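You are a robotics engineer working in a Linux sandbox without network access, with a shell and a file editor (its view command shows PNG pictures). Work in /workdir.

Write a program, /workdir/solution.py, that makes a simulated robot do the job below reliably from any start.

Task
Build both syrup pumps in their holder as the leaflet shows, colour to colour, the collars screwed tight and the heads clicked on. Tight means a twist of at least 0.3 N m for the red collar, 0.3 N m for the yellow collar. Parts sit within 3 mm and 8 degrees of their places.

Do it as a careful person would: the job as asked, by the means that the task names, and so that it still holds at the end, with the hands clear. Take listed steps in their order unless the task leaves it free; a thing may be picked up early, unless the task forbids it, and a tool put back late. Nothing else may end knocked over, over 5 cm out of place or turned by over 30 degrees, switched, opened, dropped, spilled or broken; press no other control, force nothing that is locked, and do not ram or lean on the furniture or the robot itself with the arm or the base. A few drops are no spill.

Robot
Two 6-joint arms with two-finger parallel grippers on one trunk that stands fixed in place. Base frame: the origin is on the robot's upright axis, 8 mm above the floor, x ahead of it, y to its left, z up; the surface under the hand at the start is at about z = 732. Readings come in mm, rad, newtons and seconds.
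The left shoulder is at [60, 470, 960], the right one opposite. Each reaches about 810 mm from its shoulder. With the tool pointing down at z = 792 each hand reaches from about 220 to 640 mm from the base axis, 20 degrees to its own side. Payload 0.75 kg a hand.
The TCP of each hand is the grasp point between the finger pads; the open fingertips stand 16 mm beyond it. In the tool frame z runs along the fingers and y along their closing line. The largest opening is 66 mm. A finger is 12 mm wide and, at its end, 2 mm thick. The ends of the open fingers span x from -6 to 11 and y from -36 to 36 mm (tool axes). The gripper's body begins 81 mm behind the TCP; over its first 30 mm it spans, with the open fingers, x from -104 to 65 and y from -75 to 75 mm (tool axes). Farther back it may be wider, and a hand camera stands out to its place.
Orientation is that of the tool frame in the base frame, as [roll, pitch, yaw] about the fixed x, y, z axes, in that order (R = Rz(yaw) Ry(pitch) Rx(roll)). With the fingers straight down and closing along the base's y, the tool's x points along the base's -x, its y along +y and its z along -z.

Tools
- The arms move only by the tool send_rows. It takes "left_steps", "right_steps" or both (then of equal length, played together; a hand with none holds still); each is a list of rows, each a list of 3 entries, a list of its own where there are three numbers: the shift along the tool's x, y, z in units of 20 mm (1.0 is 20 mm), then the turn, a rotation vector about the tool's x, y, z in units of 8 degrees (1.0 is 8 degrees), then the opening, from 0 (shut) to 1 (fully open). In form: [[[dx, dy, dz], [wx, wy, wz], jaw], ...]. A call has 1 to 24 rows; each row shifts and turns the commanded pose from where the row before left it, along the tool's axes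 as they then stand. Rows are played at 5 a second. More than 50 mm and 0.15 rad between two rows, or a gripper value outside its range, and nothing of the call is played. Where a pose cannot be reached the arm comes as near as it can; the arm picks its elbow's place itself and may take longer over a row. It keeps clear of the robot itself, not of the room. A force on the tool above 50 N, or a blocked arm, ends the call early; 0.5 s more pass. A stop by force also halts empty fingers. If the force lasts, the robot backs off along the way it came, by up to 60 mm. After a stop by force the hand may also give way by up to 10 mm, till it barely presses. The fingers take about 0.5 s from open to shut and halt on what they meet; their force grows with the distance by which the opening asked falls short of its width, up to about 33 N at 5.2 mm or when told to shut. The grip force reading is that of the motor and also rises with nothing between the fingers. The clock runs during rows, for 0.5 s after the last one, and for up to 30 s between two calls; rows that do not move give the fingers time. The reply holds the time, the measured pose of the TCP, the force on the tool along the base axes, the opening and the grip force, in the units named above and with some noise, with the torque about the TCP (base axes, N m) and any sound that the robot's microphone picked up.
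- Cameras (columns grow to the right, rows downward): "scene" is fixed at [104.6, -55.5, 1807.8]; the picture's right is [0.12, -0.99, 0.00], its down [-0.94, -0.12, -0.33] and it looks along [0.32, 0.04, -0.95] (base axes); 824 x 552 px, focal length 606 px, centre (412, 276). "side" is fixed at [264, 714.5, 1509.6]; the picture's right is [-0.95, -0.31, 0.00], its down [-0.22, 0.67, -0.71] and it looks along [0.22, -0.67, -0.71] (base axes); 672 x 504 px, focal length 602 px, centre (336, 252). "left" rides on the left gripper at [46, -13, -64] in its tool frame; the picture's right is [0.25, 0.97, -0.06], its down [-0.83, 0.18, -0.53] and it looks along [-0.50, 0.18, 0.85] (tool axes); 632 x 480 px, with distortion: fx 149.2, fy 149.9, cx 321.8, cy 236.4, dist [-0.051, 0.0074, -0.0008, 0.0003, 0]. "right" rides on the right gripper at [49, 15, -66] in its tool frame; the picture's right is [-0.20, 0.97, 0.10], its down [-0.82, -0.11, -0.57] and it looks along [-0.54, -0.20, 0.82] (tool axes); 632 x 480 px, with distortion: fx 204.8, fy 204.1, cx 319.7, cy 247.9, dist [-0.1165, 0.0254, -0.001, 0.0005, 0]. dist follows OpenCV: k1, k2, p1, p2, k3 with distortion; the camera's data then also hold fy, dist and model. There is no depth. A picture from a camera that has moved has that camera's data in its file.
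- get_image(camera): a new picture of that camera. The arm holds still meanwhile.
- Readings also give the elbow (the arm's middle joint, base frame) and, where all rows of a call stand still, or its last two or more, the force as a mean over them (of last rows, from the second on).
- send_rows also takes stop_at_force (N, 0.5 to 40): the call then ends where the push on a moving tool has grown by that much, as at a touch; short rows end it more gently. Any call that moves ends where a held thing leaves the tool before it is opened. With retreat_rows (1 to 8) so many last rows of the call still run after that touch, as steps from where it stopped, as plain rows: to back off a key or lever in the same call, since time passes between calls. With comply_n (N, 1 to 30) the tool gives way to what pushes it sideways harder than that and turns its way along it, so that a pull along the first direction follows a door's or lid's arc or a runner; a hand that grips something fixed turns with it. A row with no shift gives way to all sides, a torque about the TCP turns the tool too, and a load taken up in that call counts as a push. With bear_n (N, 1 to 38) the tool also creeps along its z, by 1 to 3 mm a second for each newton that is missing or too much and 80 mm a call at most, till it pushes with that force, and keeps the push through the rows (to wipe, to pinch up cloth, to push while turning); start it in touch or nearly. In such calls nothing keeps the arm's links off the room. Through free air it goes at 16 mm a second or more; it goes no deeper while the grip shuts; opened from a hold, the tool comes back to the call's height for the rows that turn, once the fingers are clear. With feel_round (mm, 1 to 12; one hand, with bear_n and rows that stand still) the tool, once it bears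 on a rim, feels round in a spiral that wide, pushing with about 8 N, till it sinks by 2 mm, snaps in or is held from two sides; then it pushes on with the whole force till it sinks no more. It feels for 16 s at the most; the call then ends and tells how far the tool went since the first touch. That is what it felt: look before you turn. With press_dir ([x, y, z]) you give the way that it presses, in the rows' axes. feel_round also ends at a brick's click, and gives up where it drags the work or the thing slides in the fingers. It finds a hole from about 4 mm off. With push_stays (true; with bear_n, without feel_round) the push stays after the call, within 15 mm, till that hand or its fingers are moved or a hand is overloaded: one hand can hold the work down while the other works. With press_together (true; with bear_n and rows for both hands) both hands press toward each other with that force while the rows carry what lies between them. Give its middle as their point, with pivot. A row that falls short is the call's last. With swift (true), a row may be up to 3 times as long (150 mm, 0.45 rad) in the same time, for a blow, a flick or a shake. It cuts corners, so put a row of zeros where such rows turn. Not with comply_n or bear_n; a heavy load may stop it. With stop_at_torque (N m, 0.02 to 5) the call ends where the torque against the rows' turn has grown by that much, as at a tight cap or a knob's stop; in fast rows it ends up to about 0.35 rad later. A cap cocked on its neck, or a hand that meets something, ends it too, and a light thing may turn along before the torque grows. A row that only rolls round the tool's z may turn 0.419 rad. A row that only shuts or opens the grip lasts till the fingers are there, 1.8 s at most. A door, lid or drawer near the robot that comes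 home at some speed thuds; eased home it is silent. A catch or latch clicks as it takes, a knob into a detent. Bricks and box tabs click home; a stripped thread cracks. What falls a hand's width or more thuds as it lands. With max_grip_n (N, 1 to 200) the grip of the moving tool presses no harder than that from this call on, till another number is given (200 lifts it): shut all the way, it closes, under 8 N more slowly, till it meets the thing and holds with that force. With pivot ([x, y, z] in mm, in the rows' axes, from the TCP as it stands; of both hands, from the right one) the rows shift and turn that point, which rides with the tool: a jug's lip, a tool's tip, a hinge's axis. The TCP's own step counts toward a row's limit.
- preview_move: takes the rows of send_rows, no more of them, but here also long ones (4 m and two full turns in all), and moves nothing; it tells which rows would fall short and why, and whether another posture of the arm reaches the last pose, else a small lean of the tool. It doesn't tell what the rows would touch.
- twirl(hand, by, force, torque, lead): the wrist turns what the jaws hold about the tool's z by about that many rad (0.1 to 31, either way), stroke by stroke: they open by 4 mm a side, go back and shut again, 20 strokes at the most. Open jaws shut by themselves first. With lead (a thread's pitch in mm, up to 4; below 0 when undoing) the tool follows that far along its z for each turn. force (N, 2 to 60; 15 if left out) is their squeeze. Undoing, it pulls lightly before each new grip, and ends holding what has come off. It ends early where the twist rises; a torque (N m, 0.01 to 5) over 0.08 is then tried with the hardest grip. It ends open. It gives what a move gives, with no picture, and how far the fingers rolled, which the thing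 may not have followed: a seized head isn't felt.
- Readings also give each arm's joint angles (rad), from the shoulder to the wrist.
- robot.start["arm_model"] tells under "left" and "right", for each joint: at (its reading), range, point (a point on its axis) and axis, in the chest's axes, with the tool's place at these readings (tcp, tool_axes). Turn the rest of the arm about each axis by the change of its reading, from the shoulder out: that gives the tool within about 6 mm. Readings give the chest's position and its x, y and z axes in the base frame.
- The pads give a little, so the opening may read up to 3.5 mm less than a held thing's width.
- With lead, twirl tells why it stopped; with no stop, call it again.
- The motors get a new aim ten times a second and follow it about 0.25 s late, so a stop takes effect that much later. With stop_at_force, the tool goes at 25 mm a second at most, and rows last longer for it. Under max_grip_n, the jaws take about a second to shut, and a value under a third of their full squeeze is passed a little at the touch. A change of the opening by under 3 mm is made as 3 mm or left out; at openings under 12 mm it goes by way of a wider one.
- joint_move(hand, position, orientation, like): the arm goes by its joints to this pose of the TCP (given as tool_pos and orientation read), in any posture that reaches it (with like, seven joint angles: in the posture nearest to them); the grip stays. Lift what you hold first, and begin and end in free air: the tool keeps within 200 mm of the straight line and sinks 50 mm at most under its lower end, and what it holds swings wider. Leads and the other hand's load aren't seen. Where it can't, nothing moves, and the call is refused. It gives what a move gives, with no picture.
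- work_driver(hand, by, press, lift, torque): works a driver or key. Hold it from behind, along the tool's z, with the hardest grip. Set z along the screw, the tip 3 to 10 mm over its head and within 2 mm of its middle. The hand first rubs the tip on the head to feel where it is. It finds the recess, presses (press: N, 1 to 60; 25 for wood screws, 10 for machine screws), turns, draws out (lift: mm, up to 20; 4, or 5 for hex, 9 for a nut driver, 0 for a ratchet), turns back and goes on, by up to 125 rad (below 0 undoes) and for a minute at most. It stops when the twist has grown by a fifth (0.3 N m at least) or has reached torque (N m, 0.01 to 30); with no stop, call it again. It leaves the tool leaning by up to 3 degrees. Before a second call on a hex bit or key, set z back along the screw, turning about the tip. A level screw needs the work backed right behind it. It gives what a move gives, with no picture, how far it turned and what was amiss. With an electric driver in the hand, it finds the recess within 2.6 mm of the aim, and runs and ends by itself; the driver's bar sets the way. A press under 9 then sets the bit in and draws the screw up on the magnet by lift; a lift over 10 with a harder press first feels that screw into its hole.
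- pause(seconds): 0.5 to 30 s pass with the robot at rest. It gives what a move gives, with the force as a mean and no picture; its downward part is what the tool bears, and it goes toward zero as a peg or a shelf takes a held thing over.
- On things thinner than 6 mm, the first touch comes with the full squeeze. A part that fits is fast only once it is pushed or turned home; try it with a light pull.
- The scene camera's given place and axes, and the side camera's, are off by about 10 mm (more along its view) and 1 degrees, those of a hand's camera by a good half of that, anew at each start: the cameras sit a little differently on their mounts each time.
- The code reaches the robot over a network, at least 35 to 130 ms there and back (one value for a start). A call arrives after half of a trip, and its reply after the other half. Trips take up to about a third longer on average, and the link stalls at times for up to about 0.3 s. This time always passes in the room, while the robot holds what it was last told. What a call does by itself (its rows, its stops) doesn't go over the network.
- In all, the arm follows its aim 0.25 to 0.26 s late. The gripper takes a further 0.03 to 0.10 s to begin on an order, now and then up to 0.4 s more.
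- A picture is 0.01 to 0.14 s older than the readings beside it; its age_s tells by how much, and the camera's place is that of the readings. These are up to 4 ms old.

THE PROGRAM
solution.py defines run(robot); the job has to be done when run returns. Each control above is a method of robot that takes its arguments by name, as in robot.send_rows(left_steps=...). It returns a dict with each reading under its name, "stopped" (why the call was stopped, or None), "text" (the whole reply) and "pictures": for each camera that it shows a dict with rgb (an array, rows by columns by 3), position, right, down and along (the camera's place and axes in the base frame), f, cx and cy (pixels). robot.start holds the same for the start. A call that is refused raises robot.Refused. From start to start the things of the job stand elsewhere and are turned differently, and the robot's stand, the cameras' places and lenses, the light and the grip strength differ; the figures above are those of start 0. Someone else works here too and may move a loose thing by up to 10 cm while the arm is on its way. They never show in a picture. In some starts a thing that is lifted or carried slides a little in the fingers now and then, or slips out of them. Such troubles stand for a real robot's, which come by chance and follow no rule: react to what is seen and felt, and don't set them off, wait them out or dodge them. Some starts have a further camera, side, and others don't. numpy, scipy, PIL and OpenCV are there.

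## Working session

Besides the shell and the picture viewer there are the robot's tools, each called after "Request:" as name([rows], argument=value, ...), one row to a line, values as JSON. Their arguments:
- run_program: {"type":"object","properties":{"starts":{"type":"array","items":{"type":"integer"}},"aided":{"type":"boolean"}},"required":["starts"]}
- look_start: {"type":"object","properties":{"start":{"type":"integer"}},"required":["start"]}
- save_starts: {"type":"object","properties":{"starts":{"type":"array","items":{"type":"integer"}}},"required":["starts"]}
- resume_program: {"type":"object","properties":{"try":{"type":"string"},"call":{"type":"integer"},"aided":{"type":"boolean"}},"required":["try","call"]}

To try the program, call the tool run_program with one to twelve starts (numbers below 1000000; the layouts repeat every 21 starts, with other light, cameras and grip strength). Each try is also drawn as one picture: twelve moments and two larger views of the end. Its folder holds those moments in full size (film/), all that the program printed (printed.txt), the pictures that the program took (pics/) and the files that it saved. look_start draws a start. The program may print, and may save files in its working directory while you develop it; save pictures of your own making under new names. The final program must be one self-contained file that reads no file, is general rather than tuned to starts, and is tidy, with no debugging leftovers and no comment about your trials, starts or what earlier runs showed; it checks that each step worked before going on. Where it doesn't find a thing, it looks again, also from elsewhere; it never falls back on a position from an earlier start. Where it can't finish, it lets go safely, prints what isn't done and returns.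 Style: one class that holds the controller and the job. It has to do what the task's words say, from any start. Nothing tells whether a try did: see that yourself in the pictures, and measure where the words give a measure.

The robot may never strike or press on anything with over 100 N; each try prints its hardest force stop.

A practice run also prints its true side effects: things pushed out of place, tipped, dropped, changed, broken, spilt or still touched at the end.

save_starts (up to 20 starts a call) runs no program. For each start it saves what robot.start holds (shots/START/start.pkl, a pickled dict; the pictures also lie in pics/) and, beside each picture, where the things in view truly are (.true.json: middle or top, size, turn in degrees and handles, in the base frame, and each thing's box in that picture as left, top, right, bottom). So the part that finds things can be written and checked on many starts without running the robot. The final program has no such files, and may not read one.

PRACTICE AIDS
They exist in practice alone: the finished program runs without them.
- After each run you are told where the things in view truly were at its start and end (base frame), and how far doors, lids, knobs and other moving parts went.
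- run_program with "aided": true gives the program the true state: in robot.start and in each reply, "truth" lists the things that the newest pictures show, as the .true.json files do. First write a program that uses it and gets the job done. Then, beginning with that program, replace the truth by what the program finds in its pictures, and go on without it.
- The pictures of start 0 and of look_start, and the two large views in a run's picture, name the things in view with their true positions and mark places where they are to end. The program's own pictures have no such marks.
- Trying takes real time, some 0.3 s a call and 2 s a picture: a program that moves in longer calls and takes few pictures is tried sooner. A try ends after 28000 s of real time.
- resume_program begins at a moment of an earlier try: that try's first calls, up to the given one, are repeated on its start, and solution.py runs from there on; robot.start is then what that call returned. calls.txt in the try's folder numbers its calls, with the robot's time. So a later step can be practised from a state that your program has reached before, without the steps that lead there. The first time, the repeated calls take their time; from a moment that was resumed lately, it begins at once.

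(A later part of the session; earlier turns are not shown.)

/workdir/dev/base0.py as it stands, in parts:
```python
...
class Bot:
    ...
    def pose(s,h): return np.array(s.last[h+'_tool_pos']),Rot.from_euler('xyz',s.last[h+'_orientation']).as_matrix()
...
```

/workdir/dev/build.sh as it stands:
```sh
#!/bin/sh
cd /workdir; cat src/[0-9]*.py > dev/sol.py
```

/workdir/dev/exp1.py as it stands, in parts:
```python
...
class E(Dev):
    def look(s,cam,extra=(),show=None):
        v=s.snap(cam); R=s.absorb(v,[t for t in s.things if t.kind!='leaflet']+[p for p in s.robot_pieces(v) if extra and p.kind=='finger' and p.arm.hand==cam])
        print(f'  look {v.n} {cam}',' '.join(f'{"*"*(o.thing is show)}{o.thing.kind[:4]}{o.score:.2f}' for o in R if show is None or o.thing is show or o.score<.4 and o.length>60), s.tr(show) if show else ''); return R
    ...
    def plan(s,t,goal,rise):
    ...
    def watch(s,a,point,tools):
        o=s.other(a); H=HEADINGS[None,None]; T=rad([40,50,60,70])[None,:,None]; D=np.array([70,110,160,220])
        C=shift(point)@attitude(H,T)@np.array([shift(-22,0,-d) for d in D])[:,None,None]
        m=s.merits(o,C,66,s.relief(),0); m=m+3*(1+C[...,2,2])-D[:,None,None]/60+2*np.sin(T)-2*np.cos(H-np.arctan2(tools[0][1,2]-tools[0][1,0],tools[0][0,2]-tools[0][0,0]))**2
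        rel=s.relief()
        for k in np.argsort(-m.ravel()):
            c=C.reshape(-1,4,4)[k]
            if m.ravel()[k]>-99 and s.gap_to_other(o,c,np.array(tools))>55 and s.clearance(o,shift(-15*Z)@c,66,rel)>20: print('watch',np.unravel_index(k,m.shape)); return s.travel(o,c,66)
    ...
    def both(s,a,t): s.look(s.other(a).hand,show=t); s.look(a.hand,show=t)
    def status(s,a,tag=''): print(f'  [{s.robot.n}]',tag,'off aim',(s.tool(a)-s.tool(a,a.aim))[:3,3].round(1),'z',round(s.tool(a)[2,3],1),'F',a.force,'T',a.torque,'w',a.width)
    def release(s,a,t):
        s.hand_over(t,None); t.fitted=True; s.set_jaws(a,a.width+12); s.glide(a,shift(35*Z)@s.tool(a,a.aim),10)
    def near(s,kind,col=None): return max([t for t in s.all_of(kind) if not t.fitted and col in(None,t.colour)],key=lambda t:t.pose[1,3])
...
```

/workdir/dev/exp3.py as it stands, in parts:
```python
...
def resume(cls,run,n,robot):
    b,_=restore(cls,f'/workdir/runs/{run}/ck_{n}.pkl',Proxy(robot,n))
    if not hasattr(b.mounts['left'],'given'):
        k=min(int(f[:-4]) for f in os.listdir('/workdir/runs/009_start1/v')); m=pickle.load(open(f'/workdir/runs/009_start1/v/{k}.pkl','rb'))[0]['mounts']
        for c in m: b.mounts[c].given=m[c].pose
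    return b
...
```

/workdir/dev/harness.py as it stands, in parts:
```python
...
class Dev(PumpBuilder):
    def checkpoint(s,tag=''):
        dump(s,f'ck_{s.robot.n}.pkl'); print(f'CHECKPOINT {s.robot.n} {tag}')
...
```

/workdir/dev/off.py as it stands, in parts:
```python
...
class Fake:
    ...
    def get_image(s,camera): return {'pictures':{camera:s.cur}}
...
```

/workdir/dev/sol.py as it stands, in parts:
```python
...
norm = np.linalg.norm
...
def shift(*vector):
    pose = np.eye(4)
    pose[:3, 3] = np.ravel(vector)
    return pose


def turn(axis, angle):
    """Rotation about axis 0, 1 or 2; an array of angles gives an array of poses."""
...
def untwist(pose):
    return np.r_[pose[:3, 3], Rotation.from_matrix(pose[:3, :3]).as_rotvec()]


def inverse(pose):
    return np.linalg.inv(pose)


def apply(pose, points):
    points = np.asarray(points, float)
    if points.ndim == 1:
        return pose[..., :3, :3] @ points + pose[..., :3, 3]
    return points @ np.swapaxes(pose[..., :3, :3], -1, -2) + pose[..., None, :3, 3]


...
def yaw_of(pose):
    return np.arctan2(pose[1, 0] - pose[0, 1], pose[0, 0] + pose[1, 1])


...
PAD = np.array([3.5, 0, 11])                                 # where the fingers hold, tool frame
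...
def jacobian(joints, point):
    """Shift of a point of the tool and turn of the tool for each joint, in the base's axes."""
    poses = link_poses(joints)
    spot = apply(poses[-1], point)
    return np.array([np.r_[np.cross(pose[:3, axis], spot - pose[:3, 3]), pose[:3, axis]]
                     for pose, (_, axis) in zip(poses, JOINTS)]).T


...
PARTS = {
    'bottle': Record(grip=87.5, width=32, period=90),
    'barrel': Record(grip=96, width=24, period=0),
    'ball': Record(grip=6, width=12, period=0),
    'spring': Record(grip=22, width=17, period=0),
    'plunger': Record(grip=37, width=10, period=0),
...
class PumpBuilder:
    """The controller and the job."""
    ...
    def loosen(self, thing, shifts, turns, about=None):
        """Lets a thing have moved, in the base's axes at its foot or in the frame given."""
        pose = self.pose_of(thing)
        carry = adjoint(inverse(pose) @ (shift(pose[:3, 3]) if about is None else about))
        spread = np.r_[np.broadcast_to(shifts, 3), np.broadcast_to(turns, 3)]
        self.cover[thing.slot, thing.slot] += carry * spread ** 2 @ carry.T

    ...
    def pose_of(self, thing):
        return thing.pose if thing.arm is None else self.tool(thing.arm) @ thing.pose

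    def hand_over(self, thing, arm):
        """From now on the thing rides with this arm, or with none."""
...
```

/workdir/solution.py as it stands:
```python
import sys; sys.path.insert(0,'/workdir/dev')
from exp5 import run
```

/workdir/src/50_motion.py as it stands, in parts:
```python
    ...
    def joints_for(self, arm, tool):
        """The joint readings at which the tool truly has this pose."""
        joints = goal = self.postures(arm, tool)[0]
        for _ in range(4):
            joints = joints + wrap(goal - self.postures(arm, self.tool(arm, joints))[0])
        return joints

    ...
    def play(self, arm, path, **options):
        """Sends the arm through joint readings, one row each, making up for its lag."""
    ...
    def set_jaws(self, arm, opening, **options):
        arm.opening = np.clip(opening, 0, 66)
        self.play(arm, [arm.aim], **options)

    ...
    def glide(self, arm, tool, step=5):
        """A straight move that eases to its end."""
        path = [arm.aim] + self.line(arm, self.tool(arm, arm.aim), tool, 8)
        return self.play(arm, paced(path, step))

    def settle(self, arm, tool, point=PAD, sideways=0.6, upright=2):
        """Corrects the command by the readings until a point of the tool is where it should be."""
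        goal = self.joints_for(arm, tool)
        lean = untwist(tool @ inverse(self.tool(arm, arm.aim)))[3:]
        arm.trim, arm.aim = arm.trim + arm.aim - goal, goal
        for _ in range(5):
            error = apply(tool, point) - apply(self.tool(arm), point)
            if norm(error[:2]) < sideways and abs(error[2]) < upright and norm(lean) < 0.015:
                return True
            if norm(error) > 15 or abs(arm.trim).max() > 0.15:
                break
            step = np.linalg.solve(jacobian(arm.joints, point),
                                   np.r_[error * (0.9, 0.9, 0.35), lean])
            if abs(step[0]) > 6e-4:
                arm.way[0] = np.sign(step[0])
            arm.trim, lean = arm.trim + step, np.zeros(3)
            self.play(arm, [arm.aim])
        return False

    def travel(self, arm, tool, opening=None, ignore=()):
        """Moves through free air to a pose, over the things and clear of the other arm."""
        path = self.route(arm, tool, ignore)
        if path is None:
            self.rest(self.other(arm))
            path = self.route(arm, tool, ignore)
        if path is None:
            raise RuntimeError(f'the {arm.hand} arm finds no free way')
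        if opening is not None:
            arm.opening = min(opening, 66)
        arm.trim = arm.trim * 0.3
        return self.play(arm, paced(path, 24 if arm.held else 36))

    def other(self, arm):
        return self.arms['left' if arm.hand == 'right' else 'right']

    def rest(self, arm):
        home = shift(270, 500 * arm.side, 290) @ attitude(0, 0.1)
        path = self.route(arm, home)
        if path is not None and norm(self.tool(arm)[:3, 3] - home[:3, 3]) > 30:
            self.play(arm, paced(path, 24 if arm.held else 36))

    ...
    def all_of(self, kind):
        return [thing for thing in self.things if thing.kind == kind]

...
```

Request:
resume_program(try="014_start1", call=324, aided=true)

```text
start 1: the program ran to its end; ended at 513 s after 121 calls; force stops 0; side effects: sp plunger red is still touched; sp collar red is still touched; picture: runs/015_start1/film.png
truly, at the start (base frame, mm): strawberry bottle middle [451.0, 210.0, 795.0], turned 5.0 degrees; pump barrel middle [500.0, 324.0, 797.0], turned 1.0 degrees; valve ball middle [570.0, 154.0, 772.0], turned -116.0 degrees; pump spring middle [533.0, 413.0, 761.0], turned -178.0 degrees; pump plunger middle [415.0, 128.0, 773.0], turned 13.0 degrees; mango bottle middle [377.0, -530.0, 795.0], turned 2.0 degrees; pump barrel middle [612.0, -251.0, 797.0], turned -127.0 degrees; valve ball middle [490.0, -215.0, 772.0], turned -90.0 degrees; pump spring middle [632.0, 40.0, 761.0], turned 122.0 degrees; pump plunger middle [348.0, -346.0, 773.0], turned 149.0 degrees; red collar middle [658.0, 145.0, 760.0], turned 152.0 degrees; red pump head middle [315.0, -102.0, 757.0], turned 60.0 degrees; yellow collar middle [735.0, -407.0, 760.0], turned -1.0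 degrees; yellow pump head middle [405.0, -69.0, 757.0], turned -154.0 degrees; drying rack middle [490.0, -306.0, 763.0], turned -90.0 degrees; drying rack middle [611.0, 235.0, 763.0], turned -116.0 degrees
truly, at the end (base frame, mm): strawberry bottle middle [519.0, 23.0, 803.0], turned -6.0 degrees; pump barrel middle [518.0, 24.0, 814.0], turned 11.0 degrees; pump plunger middle [513.0, 29.0, 875.0], turned -44.0 degrees; mango bottle middle [377.0, -530.0, 795.0], turned 2.0 degrees; pump barrel middle [612.0, -251.0, 797.0], turned -127.0 degrees; valve ball middle [490.0, -215.0, 772.0], turned -90.0 degrees; pump spring middle [632.0, 40.0, 761.0], turned 122.0 degrees; pump plunger middle [348.0, -346.0, 773.0], turned 149.0 degrees; red collar middle [515.0, 28.0, 855.0], turned 174.0 degrees; red pump head middle [315.0, -102.0, 757.0], turned 60.0 degrees; yellow collar middle [735.0, -407.0, 760.0], turned -1.0 degrees; yellow pump head middle [405.0, -69.0, 757.0], turned -154.0 degrees; drying rack middle [609.0, 233.0, 763.0], turned -116.0 degrees; drying rack middle [490.0, -306.0, 763.0], turned -90.0 degrees; leaflet middle [842.0, -25.0, 873.0], turned -91.0 degrees
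```

```bash
cd /workdir && cat runs/015*/log.txt
```

```text
0 0.13 0.12 0.06 0.07 0.01 0.04 0.06 0.06 0.08
  [333]  off aim [-0.1 -2.5  6.1] z 117.4 F [-10.7   8.    0.3] T [ 0.02 -0.06  0.08] w 42.8
  look 336 right *coll0.17 collar est [522.2  18.3 854.8] base z 95.4 axis [-1.2  0.5] true-est [-1.2  1.7  0.2] size [44.0, 44.0, 30.0] z [ 95.5 125.5] yaw 178.0
1 0.11 0.07 0.09 0.04 0.07 0.11 0.1 0.09 0.14
  [346]  off aim [-1.3 -2.5  4.7] z 115.1 F [-10.6   6.9  -0.8] T [-0.05 -0.18  0.12] w 42.6
  look 349 right *coll0.10 collar est [519.6  17.9 854.2] base z 94.8 axis [0.4 1.4] true-est [ 2.4  3.1 -0.2] size [44.0, 44.0, 30.0] z [ 94.5 124.5] yaw 87.0
2 0.06 0.05 0.06 0.01 0.05 0.06 0.11 0.09 0.1
  [359]  off aim [-0.7 -2.6  5.9] z 115.4 F [-10.1   7.5  -0.4] T [-0.06 -0.13  0.09] w 42.6
  look 362 right *coll0.26 collar est [522.2  18.  851.9] base z 92.5 axis [ 1.9 -0.5] true-est [-0.2  3.   1.1] size [44.0, 44.0, 30.0] z [ 93.5 123.5] yaw -6.0
3 0.13 0.1 0.08 0.03 0.05 0.06 0.11 0.08 0.13
  [372]  off aim [-1.3 -2.7  4.7] z 113.3 F [-11.9   7.3   0.6] T [ 0.04 -0.1   0.1 ] w 42.4
  look 375 right *coll0.03 bott0.33 collar est [519.3  16.2 851.4] base z 92.0 axis [-0.5 -1.9] true-est [2.7 4.8 0.6] size [44.0, 44.0, 30.0] z [ 92.5 122.5] yaw -97.0
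  [384] 80 tq 0.40 base -13.4 lag [-0.52  0.54  0.67] off aim [ 0.8 -0.9  4.7] z 112.5 F [-9.5  6.8  0.7] T [-0.11 -0.11  0.39] w 42.1
[('strawberry bottle', -8.0, [522.0, 19.0, 801.0]), ('red collar', -178.0, [521.0, 18.0, 853.0])]
  [386] 84 tq 0.62 base -13.3 lag [-0.54  1.17  1.47] off aim [1.4 0.3 4.8] z 112.5 F [-10.3   8.1  -0.2] T [-0.03 -0.03  0.6 ] w 42.1
[('strawberry bottle', -8.0, [522.0, 20.0, 801.0]), ('red collar', 179.0, [522.0, 19.0, 853.0])]
CHECKPOINT 387 tight
  [388] 88 tq 0.87 base -13.4 lag [-0.45  1.34  2.36] off aim [1.6 0.8 4.7] z 112.4 F [-11.5   7.9   1.2] T [ 0.01 -0.25  0.85] w 42.1
[('strawberry bottle', -8.0, [522.0, 20.0, 801.0]), ('red collar', 176.0, [522.0, 20.0, 853.0])]
CHECKPOINT 389 tight
  [390] 92 tq 0.77 base -13.5 lag [-0.49  1.33  2.02] off aim [1.5 1.1 4.6] z 112.3 F [-10.5   8.   -0.5] T [ 0.06 -0.16  0.75] w 42.4
[('strawberry bottle', -8.0, [522.0, 20.0, 801.0]), ('red collar', 174.0, [522.0, 20.0, 853.0])]
CHECKPOINT 391 tight
4 0.09 0.06 0.02 0.01 -0.03 0.05 0.09 0.4 0.62 0.87 0.77
  [391]  off aim [1.5 1.1 4.6] z 112.3 F [-10.5   8.   -0.5] T [ 0.06 -0.16  0.75] w 42.4
  look 394 right plun0.37 *coll0.05 collar est [520.4  22.9 850.6] base z 91.1 axis [-0.5  0.7] true-est [ 0.6 -2.9  1.4] size [44.0, 44.0, 30.0] z [ 92.5 122.5] yaw 176.0
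  [396] 4 tq 0.66 base -14.2 lag [-0.72  0.01  1.85] off aim [0.9 1.  5.2] z 112.0 F [ 6.4 -9.7 -0.2] T [0.4  0.22 0.62] w 42.6
[('strawberry bottle', -8.0, [522.0, 20.0, 800.0]), ('red collar', 174.0, [522.0, 20.0, 852.0])]
CHECKPOINT 397 tight
  [398] 8 tq 0.63 base -14.1 lag [-0.92 -0.13  2.32] off aim [1.9 1.  5.4] z 112.2 F [ 8.1 -9.7 -1. ] T [0.34 0.11 0.58] w 42.7
[('strawberry bottle', -8.0, [522.0, 20.0, 800.0]), ('red collar', 174.0, [522.0, 20.0, 852.0])]
CHECKPOINT 399 tight
  [400] 12 tq 0.59 base -14.2 lag [-0.78 -0.07  1.76] off aim [3.4 1.1 5.3] z 112.1 F [ 10.3 -11.9  -2.2] T [0.32 0.05 0.53] w 42.7
[('strawberry bottle', -8.0, [522.0, 20.0, 800.0]), ('red collar', 174.0, [521.0, 21.0, 852.0])]
  [402] 16 tq 0.25 base -13.6 lag [-0.46 -0.59  0.66] off aim [4.1 0.6 5.8] z 112.6 F [  9.8 -11.   -2.3] T [0.13 0.06 0.19] w 41.9
[('strawberry bottle', -8.0, [521.0, 21.0, 800.0]), ('red collar', 174.0, [520.0, 21.0, 852.0])]
  [404] 20 tq 0.48 base -13.4 lag [-0.83 -0.15  1.45] off aim [4.3 0.8 6. ] z 112.8 F [ 9.1 -9.6 -1.4] T [0.22 0.17 0.43] w 41.6
[('strawberry bottle', -8.0, [521.0, 21.0, 800.0]), ('red collar', 174.0, [520.0, 22.0, 852.0])]
  [406] 24 tq 0.71 base -13.5 lag [-1.35 -0.03  2.29] off aim [4.7 1.2 6. ] z 112.8 F [  9.9 -11.7  -1.5] T [0.37 0.06 0.65] w 41.4
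[('strawberry bottle', -8.0, [521.0, 21.0, 800.0]), ('red collar', 174.0, [521.0, 22.0, 852.0])]
  [408] 28 tq 0.75 base -13.2 lag [-1.66  0.09  2.58] off aim [5.3 0.8 6.3] z 113.1 F [ 10.8 -12.3  -1.9] T [0.3  0.02 0.69] w 41.6
[('strawberry bottle', -8.0, [521.0, 21.0, 801.0]), ('red collar', 174.0, [520.0, 22.0, 853.0])]
  [410] 32 tq 0.78 base -13.1 lag [-1.56  0.5   2.78] off aim [5.4 0.5 6.4] z 113.2 F [ 11.3 -12.5  -1.8] T [0.4  0.11 0.72] w 41.9
[('strawberry bottle', -8.0, [521.0, 21.0, 801.0]), ('red collar', 174.0, [520.0, 23.0, 853.0])]
  [412] 36 tq 0.70 base -12.9 lag [-1.65  0.32  2.64] off aim [5.3 0.  6.6] z 113.4 F [ 5.9 -6.3 -3.7] T [-0.01 -0.18  0.67] w 42.1
[('strawberry bottle', -8.0, [521.0, 21.0, 801.0]), ('red collar', 174.0, [520.0, 23.0, 853.0])]
  [414] 40 tq 0.24 base -11.7 lag [-0.8  -0.55  0.47] off aim [ 3.5 -1.1  7.7] z 114.5 F [ 11.5 -10.5  -1.7] T [0.17 0.04 0.18] w 41.2
[('strawberry bottle', -7.0, [520.0, 22.0, 802.0]), ('red collar', 174.0, [517.0, 25.0, 854.0])]
  [416] 44 tq 0.38 base -10.9 lag [-1.16 -0.11  1.  ] off aim [ 4.1 -0.7  8.5] z 115.3 F [ 7.4 -7.3 -2.2] T [0.14 0.03 0.34] w 40.7
[('strawberry bottle', -7.0, [520.0, 23.0, 803.0]), ('red collar', 175.0, [517.0, 26.0, 854.0])]
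  [418] 48 tq 0.48 base -10.5 lag [-1.24  0.3   1.18] off aim [ 4.5 -1.2  8.9] z 115.7 F [-5.3  3.9  0.4] T [-0.02 -0.23  0.5 ] w 40.5
[('strawberry bottle', -7.0, [520.0, 23.0, 803.0]), ('red collar', 174.0, [517.0, 27.0, 855.0])]
  [420] 52 tq 0.55 base -10.8 lag [-1.67  0.27  1.6 ] off aim [ 4.8 -2.4  8.7] z 115.5 F [-1.7  0.2 -0.6] T [-0.04 -0.18  0.55] w 40.2
[('strawberry bottle', -7.0, [520.0, 23.0, 803.0]), ('red collar', 174.0, [516.0, 27.0, 855.0])]
  [422] 56 tq 0.09 base -10.2 lag [-1.11 -0.65 -0.1 ] off aim [ 4.4 -4.7  9.2] z 116.0 F [ 0.8 -1.1  0. ] T [-0.2  -0.06  0.09] w 39.1
[('strawberry bottle', -6.0, [519.0, 23.0, 803.0]), ('red collar', 174.0, [516.0, 27.0, 855.0])]
  [424] 60 tq 0.33 base -10.0 lag [-1.8  -0.48  0.6 ] off aim [ 3.9 -5.8  9.4] z 116.2 F [-0.1 -1.2 -1. ] T [-0.3  -0.12  0.32] w 38.4
[('strawberry bottle', -6.0, [519.0, 23.0, 803.0]), ('red collar', 174.0, [516.0, 28.0, 855.0])]
  [426] 64 tq 0.29 base -9.3 lag [-1.53 -0.97 -0.4 ] off aim [ 2.9 -7.8 10. ] z 116.9 F [-0.3 -1.5 -0.3] T [-0.09 -0.33  0.28] w 37.0
[('strawberry bottle', -6.0, [519.0, 23.0, 803.0]), ('red collar', 174.0, [516.0, 28.0, 855.0])]
  [428] 68 tq 0.37 base -9.2 lag [-1.58 -0.78 -0.39] off aim [ 2.3 -9.  10.1] z 116.9 F [-0.3 -2.9 -0.2] T [-0.12 -0.33  0.36] w 36.3
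[('strawberry bottle', -6.0, [519.0, 23.0, 803.0]), ('red collar', 174.0, [516.0, 28.0, 855.0])]
  [430] 72 tq 0.51 base -8.5 lag [-2.05 -0.61  0.03] off aim [ 1.3 -9.9 10.8] z 117.6 F [ 1.7 -4.4 -3.2] T [-0.13 -0.36  0.49] w 35.8
[('strawberry bottle', -6.0, [519.0, 24.0, 803.0]), ('red collar', 174.0, [516.0, 28.0, 855.0])]
  [432] 76 tq 0.51 base -8.1 lag [-2.11 -0.44  0.49] off aim [  0.6 -10.7  11.2] z 118.0 F [ 1.7 -6.6 -2. ] T [-0.15 -0.24  0.49] w 35.6
[('strawberry bottle', -6.0, [519.0, 24.0, 803.0]), ('red collar', 174.0, [515.0, 28.0, 855.0])]
  [434] 80 tq 0.05 base -3.5 lag [-2.24 -2.05 -2.36] off aim [ -2.5 -14.8  15.6] z 122.5 F [ 1.3 -5.4  0.1] T [-0.24 -0.18  0.03] w 28.8
[('strawberry bottle', -6.0, [519.0, 24.0, 803.0]), ('red collar', 174.0, [515.0, 29.0, 855.0])]
  [436] STOP stopped in row 2 (left hand): the held thing left the tool; the commanded pose is now the measured one
  [436] stopped in row 2 (left hand): the held thing left the tool; the commanded pose is now the measured one
  [437] 84 tq -0.13 base 5.0 lag [-0.14 -0.18 -0.15] off aim [ 0.2 -0.8  0.5] z 130.9 F [ 5.5 -4.7 -1.3] T [ 0.09  0.1  -0.14] w 0.6
[('strawberry bottle', -6.0, [520.0, 23.0, 803.0]), ('red collar', 174.0, [516.0, 27.0, 855.0])]
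  [439] 88 tq 0.05 base 4.5 lag [-2.65 -1.97 -1.24] off aim [ -6.1 -20.   23.6] z 130.4 F [-2.9 -2.4  9. ] T [ 0.02 -0.21  0.03] w 0.6
[('strawberry bottle', -6.0, [519.0, 23.0, 803.0]), ('red collar', 174.0, [516.0, 28.0, 855.0])]
  [441] 92 tq 0.05 base 4.0 lag [-2.68 -1.67 -1.28] off aim [ -7.7 -20.2  23.2] z 130.0 F [-4.2 -1.9  9.7] T [ 0.13 -0.17  0.03] w 0.6
[('strawberry bottle', -6.0, [519.0, 23.0, 803.0]), ('red collar', 174.0, [516.0, 27.0, 855.0])]
5 0.66 0.63 0.59 0.25 0.48 0.71 0.75 0.78 0.7 0.24 0.38 0.48 0.55 0.09 0.33 0.29 0.37 0.51 0.51 0.05 -0.13 0.05 0.05
  [442]  off aim [ -7.7 -20.2  23.2] z 130.0 F [-4.2 -1.9  9.7] T [ 0.13 -0.17  0.03] w 0.6
  look 445 right *coll0.10 bott0.00 collar est [517.1  -0.5 868.1] base z 108.6 axis [-0.7  3. ] true-est [ -2.1  28.5 -13.1] size [44.0, 44.0, 30.0] z [ 92.5 129.5] yaw 174.0
CHECKPOINT 445 end
```

```bash
cd /workdir && export OPENBLAS_NUM_THREADS=1 && python - <<'EOF'
p='/workdir/src/50_motion.py'; t=open(p).read()
a=t.index('    def settle('); b=t.index('    def travel(')
t=t[:a]+'''    def correct(self, arm, point, gains):
        """Trims the command by shares of how far a point of the tool is off its aim."""
        error = apply(self.tool(arm, arm.aim), point) - apply(self.tool(arm), point)
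        step = np.linalg.solve(jacobian(arm.joints, point),
                               np.r_[np.clip(error, -6, 6) * gains, 0, 0, 0])
        if abs(step[0]) > 6e-4:
            arm.way[0] = np.sign(step[0])
        arm.trim = arm.trim + step

    def sink(self, arm, tool, point=PAD):
        """Goes on down to a pose, making up for the error that the way down has left so far."""
        self.correct(arm, point, (0.8, 0.8, 0.9))
        return self.glide(arm, tool, 7)

    def settle(self, arm, tool, point=PAD, tolerance=0.6):
        """Corrects the command until a point of the tool is right over where it should be."""
        tool = shift((apply(self.tool(arm, arm.aim), point) - apply(tool, point)) * Z) @ tool
        for _ in range(4):
            if norm((apply(tool, point) - apply(self.tool(arm), point))[:2]) < tolerance:
                break
            self.correct(arm, point, (0.9, 0.9, 0))
            arm.aim = self.joints_for(arm, tool)
            self.play(arm, [arm.aim])

'''+t[b:]
open(p,'w').write(t)
EOF
sh dev/build.sh
cat > dev/exp6.py <<'EOF'
from exp3 import *
K=np.array([43,300,400,10,37,10.4])*1e3
class G_(F):
    def settle(s,a,T,p=PAD,tol=.6):
        n=s.robot.n; e0=apply(s.tool(a),p)-apply(T,p); PumpBuilder.settle(s,a,T,p,tol); print('  settle',e0,'->',apply(s.tool(a),p)-apply(T,p),s.robot.n-n,a.trim*1e3)
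    def pick(s,a,t,G,force=200):
        w=PARTS[t.kind].width*s.scale
        s.travel(a,shift(45*Z)@t.pose@G,w+16); s.loosen(t,(2,2,0),0); s.look(a.hand,show=t)
        s.sink(a,shift(18*Z)@t.pose@G); s.status(a); s.look(a.hand,show=t)
        s.sink(a,shift(6*Z)@t.pose@G); s.status(a); s.sink(a,t.pose@G); s.settle(a,t.pose@G,PAD,1); s.look(a.hand,show=t)
        s.set_jaws(a,0,max_grip_n=force); print('grip',a.width,w,s.reply[a.hand+'_grasp_force'])
        s.hand_over(t,a); s.loosen(t,(.7,1.5,.7),(.03,.05,.03),s.tool(a)@shift(PAD))
        s.glide(a,shift(45*Z)@s.tool(a,a.aim),10); print('lifted',a.width); s.look(a.hand,show=t); print('in hand',untwist(G@t.pose)*[1,1,1,57,57,57])
def run(robot):
    sys.stdout=open('log.txt','w',buffering=1)
    b=resume(G_,'015_start1',389,robot); s=b.scale; a=b.arms['left']
    t=a.held; b.release(a,t); b.glide(a,shift(30*Z)@b.tool(a,a.aim),10)
    for x in b.things:
        if x.fitted: b.loosen(x,(2,2,1),.02)
    b.both(a,t); pl=[t for t in b.all_of('plunger') if t.fitted][0]; print(b.tr(pl)); h=b.all_of('holder')[0]
    t=b.near('head','red'); goal=lambda: shift(apply(pl.pose,42.3*s*Z))@turn(2,yaw_of(h.pose))
    b.rest(b.arms['right']); a,G,g=b.plan(t,goal(),40); b.rest(b.other(a)); b.pick(a,t,G)
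    hover=lambda dz: shift(dz*Z)@goal()@inverse(t.pose)
    b.travel(a,hover(40)); b.watch(a,g[:3,3]-20*Z,[hover(50),hover(-20)]); b.loosen(t,.3,(.005,.03,.005),b.tool(a)@shift(PAD)); b.both(a,t)
    b.sink(a,hover(22)); b.status(a); b.sink(a,hover(14)); b.both(a,t); print(b.tr(pl)); b.settle(a,hover(14),t.pose[:3,3]); b.checkpoint('head hover')
    for z in (9,6,3,0):
        b.glide(a,hover(z)); b.status(a,f'{z} base {b.pose_of(t)[2,3]-g[2,3]:.1f}'); b.robot.get_image(camera=b.other(a).hand); print('     ',b.tr(t)); print('     ',b.tr(pl))
    b.checkpoint('head touch'); T0=hover(0)
    for k in range(24):
        now=b.tool(a); line=shift((now-T0)[2,3]*Z)@T0; qd=b.joints_for(a,line); J=jacobian(a.joints,PAD)
        step=.6*(qd-a.joints)+J.T@[0,0,-1.5,0,0,0]/K+np.linalg.solve(J,[0,0,-1,0,0,0]); a.trim=a.trim+step; b.play(a,[a.aim])
        T=b.robot.get_image(camera=b.other(a).hand)['truth']
        print(k,b.robot.n,'pos',apply(b.tool(a),PAD)-apply(T0,PAD),'rot',np.degrees(untwist(b.tool(a)@inverse(T0))[3:]),'F',a.force,'trim',a.trim*1e3,[(x['name'][-4:],x['centre']) for x in T if norm(np.array(x['centre'][:2])-g[:2,3])<20 and x['name'][-4:] in('head','nger')])
        if a.force[2]>36: break
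    b.checkpoint('pressed')
EOF
sed -i 's/exp5/exp6/' solution.py
```

```text
(no output)
```

Request:
resume_program(try="015_start1", call=389, aided=true)

```text
start 1: the program ran to its end; ended at 552 s after 83 calls; force stops 0; side effects: sp head red is still touched; picture: runs/016_start1/film.png
truly, at the start (base frame, mm): strawberry bottle middle [451.0, 210.0, 795.0], turned 5.0 degrees; pump barrel middle [500.0, 324.0, 797.0], turned 1.0 degrees; valve ball middle [570.0, 154.0, 772.0], turned -116.0 degrees; pump spring middle [533.0, 413.0, 761.0], turned -178.0 degrees; pump plunger middle [415.0, 128.0, 773.0], turned 13.0 degrees; mango bottle middle [377.0, -530.0, 795.0], turned 2.0 degrees; pump barrel middle [612.0, -251.0, 797.0], turned -127.0 degrees; valve ball middle [490.0, -215.0, 772.0], turned -90.0 degrees; pump spring middle [632.0, 40.0, 761.0], turned 122.0 degrees; pump plunger middle [348.0, -346.0, 773.0], turned 149.0 degrees; red collar middle [658.0, 145.0, 760.0], turned 152.0 degrees; red pump head middle [315.0, -102.0, 757.0], turned 60.0 degrees; yellow collar middle [735.0, -407.0, 760.0], turned -1.0 degrees; yellow pump head middle [405.0, -69.0, 757.0], turned -154.0 degrees; drying rack middle [490.0, -306.0, 763.0], turned -90.0 degrees; drying rack middle [611.0, 235.0, 763.0], turned -116.0 degrees
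truly, at the end (base frame, mm): strawberry bottle middle [521.0, 20.0, 800.0], turned -6.0 degrees; pump plunger middle [521.0, 20.0, 871.0], turned -45.0 degrees; mango bottle middle [377.0, -530.0, 795.0], turned 2.0 degrees; pump barrel middle [612.0, -251.0, 797.0], turned -127.0 degrees; valve ball middle [490.0, -215.0, 772.0], turned -90.0 degrees; pump spring middle [632.0, 40.0, 761.0], turned 122.0 degrees; pump plunger middle [348.0, -346.0, 773.0], turned 149.0 degrees; red collar middle [521.0, 20.0, 852.0], turned 178.0 degrees; red pump head middle [506.0, 20.0, 899.0], turned -88.0 degrees; yellow collar middle [735.0, -407.0, 760.0], turned -1.0 degrees; yellow pump head middle [405.0, -69.0, 757.0], turned -154.0 degrees; drying rack middle [609.0, 233.0, 763.0], turned -116.0 degrees; leaflet middle [842.0, -25.0, 873.0], turned -91.0 degrees; drying rack middle [490.0, -306.0, 763.0], turned -90.0 degrees
```

```bash
cd /workdir && cat runs/016*/log.txt
```

```text
  look 393 right *coll0.69 collar est [522.   21.9 850.4] base z 91.0 axis [-0.1 -1.2] true-est [-0.  -1.9  1.6] size [44.0, 44.0, 30.0] z [ 92.5 122.5] yaw 178.0
  look 394 left *coll0.56 collar est [522.2  20.3 851. ] base z 91.6 axis [-0.1 -0.7] true-est [-0.2 -0.3  1. ] size [44.0, 44.0, 30.0] z [ 92.5 122.5] yaw 178.0
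plunger est [521.8  20.2 870.2] base z 97.9 axis [-0.3 -0. ] true-est [-0.8 -0.2  0.8] size [18.0, 18.0, 56.0] z [ 98.5 154.5] yaw -46.0
plan head -2.9454507719392193 right 40.0
  look 399 right *head0.71 head est [ 314.5 -100.9  755.5] base z 0.1 axis [0.  0.1] true-est [ 0.5 -1.1  1.5] size [30.0, 59.0, 24.0] z [ 0.5 24.5] yaw 60.0
  [400]  off aim [ 0.9  0.9 -0.4] z 44.3 F [-4.5 -6.7  3.4] T [-0.14  0.15  0.01] w 46.1
  look 401 right *head0.65 head est [ 314.6 -100.8  755.5] base z 0.1 axis [0.  0.1] true-est [ 0.4 -1.2  1.5] size [30.0, 59.0, 24.0] z [ 0.5 24.5] yaw 60.0
  [402]  off aim [1.5 1.3 2.6] z 35.4 F [-1.5 -1.1  1.6] T [-0.09  0.19  0.  ] w 46.1
  settle [1.05 1.14 0.31] -> [ 0.24  0.24 -1.27] 1 [  0.88 -13.64  36.5   -0.67 -21.91  -6.67]
  look 405 right *head0.53 head est [ 314.6 -100.9  755.5] base z 0.1 axis [0.1 0.1] true-est [ 0.4 -1.1  1.5] size [30.0, 59.0, 24.0] z [ 0.5 24.5] yaw 60.0
grip 28.3 29.8686939228113 32.5
lifted 28.3
  look 408 right *head0.31 head est [ 311.5 -101.6  800.3] base z 45.4 axis [2.8 0.3] true-est [1.5 0.6 1.7] size [30.0, 59.0, 24.0] z [44.6 70.6] yaw 67.0
in hand [ 0.86  0.61  0.98  2.14 -2.12  0.73]
watch (np.int64(1), np.int64(3), np.int64(26))
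  look 413 left barr0.00 *head0.51 head est [508.7  19.7 935.5] base z 180.3 axis [-0.9 -0.5] true-est [-0.7 -1.7  1.5] size [30.0, 59.0, 24.0] z [180.6 204.6] yaw -89.0
  look 414 right *head0.22 head est [509.   19.7 935.2] base z 180.1 axis [-0.8 -0.5] true-est [-1.  -1.7  1.8] size [30.0, 59.0, 24.0] z [180.6 204.6] yaw -89.0
  [415]  off aim [-1.2 -0.6 -1.8] z 189.0 F [-5.6 -5.9 -0.1] T [ 0.1  -0.17  0.03] w 28.1
  look 417 left *head0.38 head est [506.7  21.8 911.9] base z 156.5 axis [0.3 0.2] true-est [-0.7 -1.8  1.1] size [30.0, 59.0, 24.0] z [155.6 181.6] yaw -89.0
  look 418 right *head0.29 head est [506.7  21.7 911.5] base z 156.1 axis [0.3 0.1] true-est [-0.7 -1.7  1.5] size [30.0, 59.0, 24.0] z [155.7 181.7] yaw -89.0
plunger est [521.6  20.2 869.9] base z 97.8 axis [-0.3 -0.1] true-est [-0.6 -0.2  1.1] size [18.0, 18.0, 56.0] z [ 98.7 154.7] yaw -46.0
  settle [-1.08  0.12 -0.82] -> [ 0.08  0.83 -1.47] 4 [  1.69   2.26 -16.68  -0.17  14.77  -1.89]
CHECKPOINT 422 head hover
  [423] 9 base 9.3 off aim [-0.   1.1  0.4] z 178.2 F [3.1 3.1 2.8] T [-0.07  0.12 -0.03] w 28.1
      head est [507.8  22.7 907.6] base z 152.3 axis [-0.   0.3] true-est [-0.8 -1.7  1.4] size [30.0, 59.0, 24.0] z [151.7 177.7] yaw -90.0
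      plunger est [521.6  20.2 869.9] base z 97.8 axis [-0.3 -0.1] true-est [-0.6  0.8  1.1] size [18.0, 18.0, 56.0] z [ 98.7 154.7] yaw -46.0
  [425] 6 base 6.2 off aim [0.3 0.6 0.3] z 175.1 F [2.9 2.5 2.8] T [-0.1   0.13 -0.01] w 28.4
      head est [508.1  22.3 904.6] base z 149.3 axis [-0.1  0.2] true-est [-1.1 -1.3  1.4] size [30.0, 59.0, 24.0] z [149.7 174.7] yaw -90.0
      plunger est [521.6  20.2 869.9] base z 97.8 axis [-0.3 -0.1] true-est [ 0.4 -0.2  1.1] size [18.0, 18.0, 56.0] z [ 98.7 154.7] yaw -46.0
  [427] 3 base 6.4 off aim [0.6 0.9 3.5] z 175.3 F [ 0.4 -0.1  3.1] T [-0.14  0.13 -0.04] w 28.4
      head est [508.4  22.6 904.7] base z 149.5 axis [-0.2  0.1] true-est [-0.4 -1.6  1.3] size [30.0, 59.0, 24.0] z [149.7 174.7] yaw -90.0
      plunger est [521.6  20.2 869.9] base z 97.8 axis [-0.3 -0.1] true-est [0.4 0.8 1.1] size [18.0, 18.0, 56.0] z [ 98.7 154.7] yaw -46.0
  [429] 0 base 6.2 off aim [1.4 1.5 6.2] z 175.1 F [0.9 2.  4.4] T [-0.16  0.15 -0.02] w 28.4
      head est [509.3  23.3 904.4] base z 149.2 axis [-0.4 -0.1] true-est [-1.3 -1.3  1.6] size [30.0, 59.0, 24.0] z [149.7 173.7] yaw -90.0
      plunger est [521.6  20.2 869.9] base z 97.8 axis [-0.3 -0.1] true-est [0.4 0.8 1.1] size [18.0, 18.0, 56.0] z [ 98.7 154.7] yaw -46.0
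CHECKPOINT 430 head touch
0 432 pos [0.48 0.31 2.33] rot [-0.02 -0.01 -0.01] F [1.6 1.6 4.2] trim [ 1.29  3.12 -8.64  3.71 19.52 -0.63] [('nger', [522.0, 20.0, 871.0]), ('head', [507.0, 20.0, 902.0])]
  [433] heard: snap
1 434 pos [ 0.15  0.07 -0.18] rot [0.01 0.02 0.02] F [2.  2.5 8.4] trim [ 1.33  5.56 -1.98  5.58 20.09 -0.33] [('nger', [521.0, 20.0, 871.0]), ('head', [507.0, 20.0, 900.0])]
2 436 pos [ 0.4  -0.15 -0.18] rot [0.22 0.19 0.02] F [ 6.6  6.9 10.6] trim [ 1.52  9.26  2.39  6.49 21.75  0.62] [('nger', [521.0, 20.0, 871.0]), ('head', [507.0, 20.0, 900.0])]
3 438 pos [ 0.06 -0.8  -0.01] rot [ 0.11  0.36 -0.26] F [-2.4 -2.5  9.9] trim [ 2.93 13.31  6.01  3.2  24.41  3.79] [('nger', [521.0, 19.0, 871.0]), ('head', [507.0, 20.0, 900.0])]
4 440 pos [ 0.05 -0.6  -0.09] rot [-0.09  0.05 -0.28] F [-1.2 -0.2 12. ] trim [ 4.1  17.72  9.78  1.61 24.23  3.07] [('nger', [521.0, 19.0, 871.0]), ('head', [507.0, 20.0, 900.0])]
5 442 pos [-0.17 -0.82 -0.09] rot [-0.18  0.14 -0.29] F [ 3.8  3.9 13.8] trim [ 3.87 22.12 13.17  6.04 24.88 -0.85] [('nger', [521.0, 19.0, 871.0]), ('head', [507.0, 20.0, 900.0])]
6 444 pos [-0.11 -0.85 -0.22] rot [-0.07  0.27  0.03] F [ 0.5  0.  15.7] trim [ 3.6  26.41 17.3  10.37 23.52 -4.71] [('nger', [521.0, 19.0, 871.0]), ('head', [507.0, 20.0, 900.0])]
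7 446 pos [-0.08 -0.56 -0.2 ] rot [0.03 0.24 0.05] F [ 4.4  3.7 17.3] trim [ 4.69 30.86 21.19  8.63 22.67 -1.73] [('nger', [521.0, 20.0, 871.0]), ('head', [507.0, 20.0, 900.0])]
8 448 pos [-0.08 -0.56 -0.2 ] rot [0.03 0.24 0.05] F [ 3.7  3.1 18.5] trim [ 5.79 35.37 24.64  6.29 23.17  1.51] [('nger', [521.0, 20.0, 871.0]), ('head', [507.0, 20.0, 900.0])]
9 450 pos [ 0.46 -0.23 -0.29] rot [ 0.17 -0.    0.11] F [ 4.3  4.2 20.7] trim [ 6.88 39.87 28.1   3.95 23.68  4.76] [('nger', [521.0, 20.0, 871.0]), ('head', [507.0, 20.0, 900.0])]
10 452 pos [-0.19 -0.41 -0.39] rot [-0.19 -0.19 -0.3 ] F [-2.4 -3.3 23. ] trim [ 8.04 44.76 29.7   2.36 28.54  8.29] [('nger', [521.0, 20.0, 871.0]), ('head', [506.0, 20.0, 900.0])]
11 454 pos [-0.08 -0.7  -0.52] rot [ 0.04  0.14 -0.39] F [ 1.4  1.2 26.5] trim [ 6.65 49.83 31.41 11.09 30.87  1.75] [('nger', [521.0, 20.0, 871.0]), ('head', [506.0, 20.0, 900.0])]
12 456 pos [ 0.19 -0.28 -0.49] rot [ 0.06 -0.1  -0.08] F [ 6.9  6.2 29.9] trim [ 6.63 54.95 33.37 14.52 32.56 -3.31] [('nger', [521.0, 20.0, 871.0]), ('head', [507.0, 20.0, 900.0])]
13 458 pos [-0.38 -1.07 -1.14] rot [-0.1   0.17 -0.05] F [-1.3 -2.  25.9] trim [ 6.68 60.2  34.3  17.45 37.27 -4.49] [('nger', [521.0, 20.0, 871.0]), ('head', [506.0, 19.0, 899.0])]
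14 460 pos [-0.97 -1.7  -1.83] rot [-0.25  0.46 -0.15] F [-4.5 -6.1 26.2] trim [ 7.22 65.91 35.64 18.24 37.97 -3.93] [('nger', [520.0, 19.0, 871.0]), ('head', [506.0, 19.0, 899.0])]
15 462 pos [-1.21 -2.03 -2.43] rot [-0.24  0.71 -0.04] F [-1.8 -3.7 30.2] trim [ 7.9  71.69 38.14 17.97 34.17 -3.72] [('nger', [520.0, 19.0, 871.0]), ('head', [506.0, 18.0, 899.0])]
16 464 pos [-0.79 -1.5  -2.44] rot [-0.11  0.54  0.07] F [-2.3 -4.  30.8] trim [ 9.49 77.48 41.32 13.45 28.19  0.02] [('nger', [521.0, 20.0, 871.0]), ('head', [506.0, 19.0, 899.0])]
17 466 pos [-0.43 -0.93 -2.64] rot [0.08 0.43 0.01] F [ 0.6 -1.4 33.7] trim [11.15 83.02 44.12  8.61 25.15  4.97] [('nger', [521.0, 20.0, 871.0]), ('head', [506.0, 20.0, 899.0])]
18 468 pos [-0.28 -0.57 -2.52] rot [-0.05 -0.01 -0.19] F [-6.3 -6.5 35.4] trim [12.71 88.25 46.66  4.03 24.84  8.68] [('nger', [521.0, 20.0, 871.0]), ('head', [506.0, 20.0, 899.0])]
19 470 pos [-0.78 -0.69 -2.85] rot [-0.    0.27 -0.09] F [-6.  -7.7 35.6] trim [12.34 93.9  47.4   8.16 27.74  5.58] [('nger', [521.0, 20.0, 871.0]), ('head', [506.0, 20.0, 899.0])]
20 472 pos [-0.71 -0.19 -3.71] rot [ 0.16  0.17 -0.11] F [-7.  -9.4 36.6] trim [12.67 99.66 48.68  7.66 28.51  5.7 ] [('nger', [521.0, 20.0, 871.0]), ('head', [506.0, 20.0, 899.0])]
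CHECKPOINT 472 pressed
```

```bash
cd /workdir && cat tmp/t1.py tmp/collect.py tmp/common.py; export OPENBLAS_NUM_THREADS=1; python dev/show.py 016 head 70 405 408r 408 417r 417 418r 418 394; cp tmp/a.png tmp/b.png;  python dev/show.py 014 collar 70 236r 239 246r 249 260r 260 268 292
```

```text
import sys; sys.path.insert(0,'/workdir/dev')
from off import *
s=int(sys.argv[1]); t0=time.time(); b,V,ex=load(f'runs/007_start{s}'); print('load',time.time()-t0)
for k,c,p in true_poses(truth(s,ex),SC[s%21]):
    t=b.add_thing(k,c,p); b.loosen(t,(1,1,.1),(.002,.002,.02))
W=[t for t in b.things if t.kind!='leaflet']
for v in V:
    t0=time.time(); R=b.absorb(v,W+[p for p in b.robot_pieces(v) if p.kind=='finger' and p.arm.hand==v.camera]); print(v.camera,round(time.time()-t0,2),' '.join(f'{o.thing.kind[:4]}{o.score:.2f}' for o in R))
print(b.scale,SC[s%21],b.stand.pose[2,3])
for a in b.arms.values():
    T,J=b.follow(b.arm_chain(a,V[5 if a.hand=='left' else 13].joints[a.hand])); J=adjoint(inverse(T))@J; print(np.sqrt(np.diag(J@b.cover@J.T))*[1,1,1,57,57,57])
mont([overlay(b,V[i]) for i in (0,3,5,8,13,14)],'tmp/a.png',3,scale=.85)
import sys,os; sys.path.insert(0,'/workdir/dev')
from base0 import *
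def run(robot):
    b=Bot(robot); rad=np.radians
    try:
        for h in SH: b.jm(h,[240,-530*SG[h],1060],DOWN)
        b.go(h,*b.cmd[h])
        b.pic('scene'); b.pic('side')
        for h in SH:
            sy=-SG[h]
            for k,(x,y,z,ps,th,j) in enumerate([(400,400,1000,0,15,1),(480,480,970,70,0,.6),(500,300,970,10,30,1),(450,250,970,-90,0,.3),(440,100,970,-40,35,1),(400,60,960,-100,15,1),(400,250,980,-160,-25,1),(330,150,960,10,-5,1)]):
                b.go(h,[x,sy*y,z],att(sy*rad(ps),rad(th)),jaw=j); b.go(h,*b.cmd[h]); b.pic(h,'survey')
            if os.getcwd().endswith(('42','43','44')):
                F=[]; rng=np.random.default_rng(1)
                for p,R in (([470,sy*60,950],att(-sy*.7,.45)),([330,sy*330,930],att(-sy*.3,.1))):
                    b.go(h,p,R); q0=ik(h,np.array(p,float),R)
                    for a in list(range(0,36,4))+list(range(36,-36,-4))+list(range(-36,0,4))+[30,0,-30,0,20,-20,25,-25]:
                        q=q0+a*1e-3*np.array([.5,1,-1,.5,.7,.5]); b.go(h,*fk(h,q)); F.append((q,ik(h,*b.pose(h)),b.last[h+'_joint angles'],b.last[h+'_contact_force'],b.last[h+'_wrist_torque']))
                pickle.dump(F,open(f'fric_{h}.pkl','wb'))
            b.go(h,[240,-530*SG[h],1060],DOWN)
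    finally: b.save()
import json,pickle,numpy as np,glob
def things(s):
    th={}
    for f in glob.glob(f'/workdir/shots/{s}/pics/000_*.true.json'):
        for t in json.load(open(f))['things']:
            th[(t['name'],tuple(t.get('centre',t.get('top',[0]))))]=t
    return [th[k] for k in sorted(th)]
def start(s): return pickle.load(open(f'/workdir/shots/{s}/start.pkl','rb'))
405 right head0.53
408 right head0.32
408 right head0.32
417 left bott0.57 barr0.46 plun0.91 plun0.95 coll0.57 head0.38 bott0.67 coll0.77 head0.60
417 left bott0.57 barr0.46 plun0.91 plun0.95 coll0.57 head0.38 bott0.67 coll0.77 head0.60
418 right rack0.83 plun0.79 spri0.80 coll0.46 head0.29 bott0.86 hold0.55
418 right rack0.83 plun0.79 spri0.80 coll0.46 head0.29 bott0.86 hold0.55
394 left rack0.71 barr0.52 plun0.90 spri0.73 coll0.60 head0.79 bott0.65 ball0.96 coll0.78 head0.76 hold0.50
236 left rack1.00 spri0.57 coll0.69
239 left rack0.97 spri0.56 coll0.54
246 left rack0.97 spri0.64 coll0.49
249 left rack0.99 spri0.59 coll0.32
260 right rack0.76 barr0.48 plun0.92 spri0.76 coll0.46 bott0.56
260 right rack0.76 barr0.48 plun0.92 spri0.76 coll0.46 bott0.56
268 right rack0.73 barr0.00 plun0.91 spri0.77 coll0.43 bott0.54
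292 right rack0.78 plun0.23 spri0.82 coll0.73 bott0.46
```

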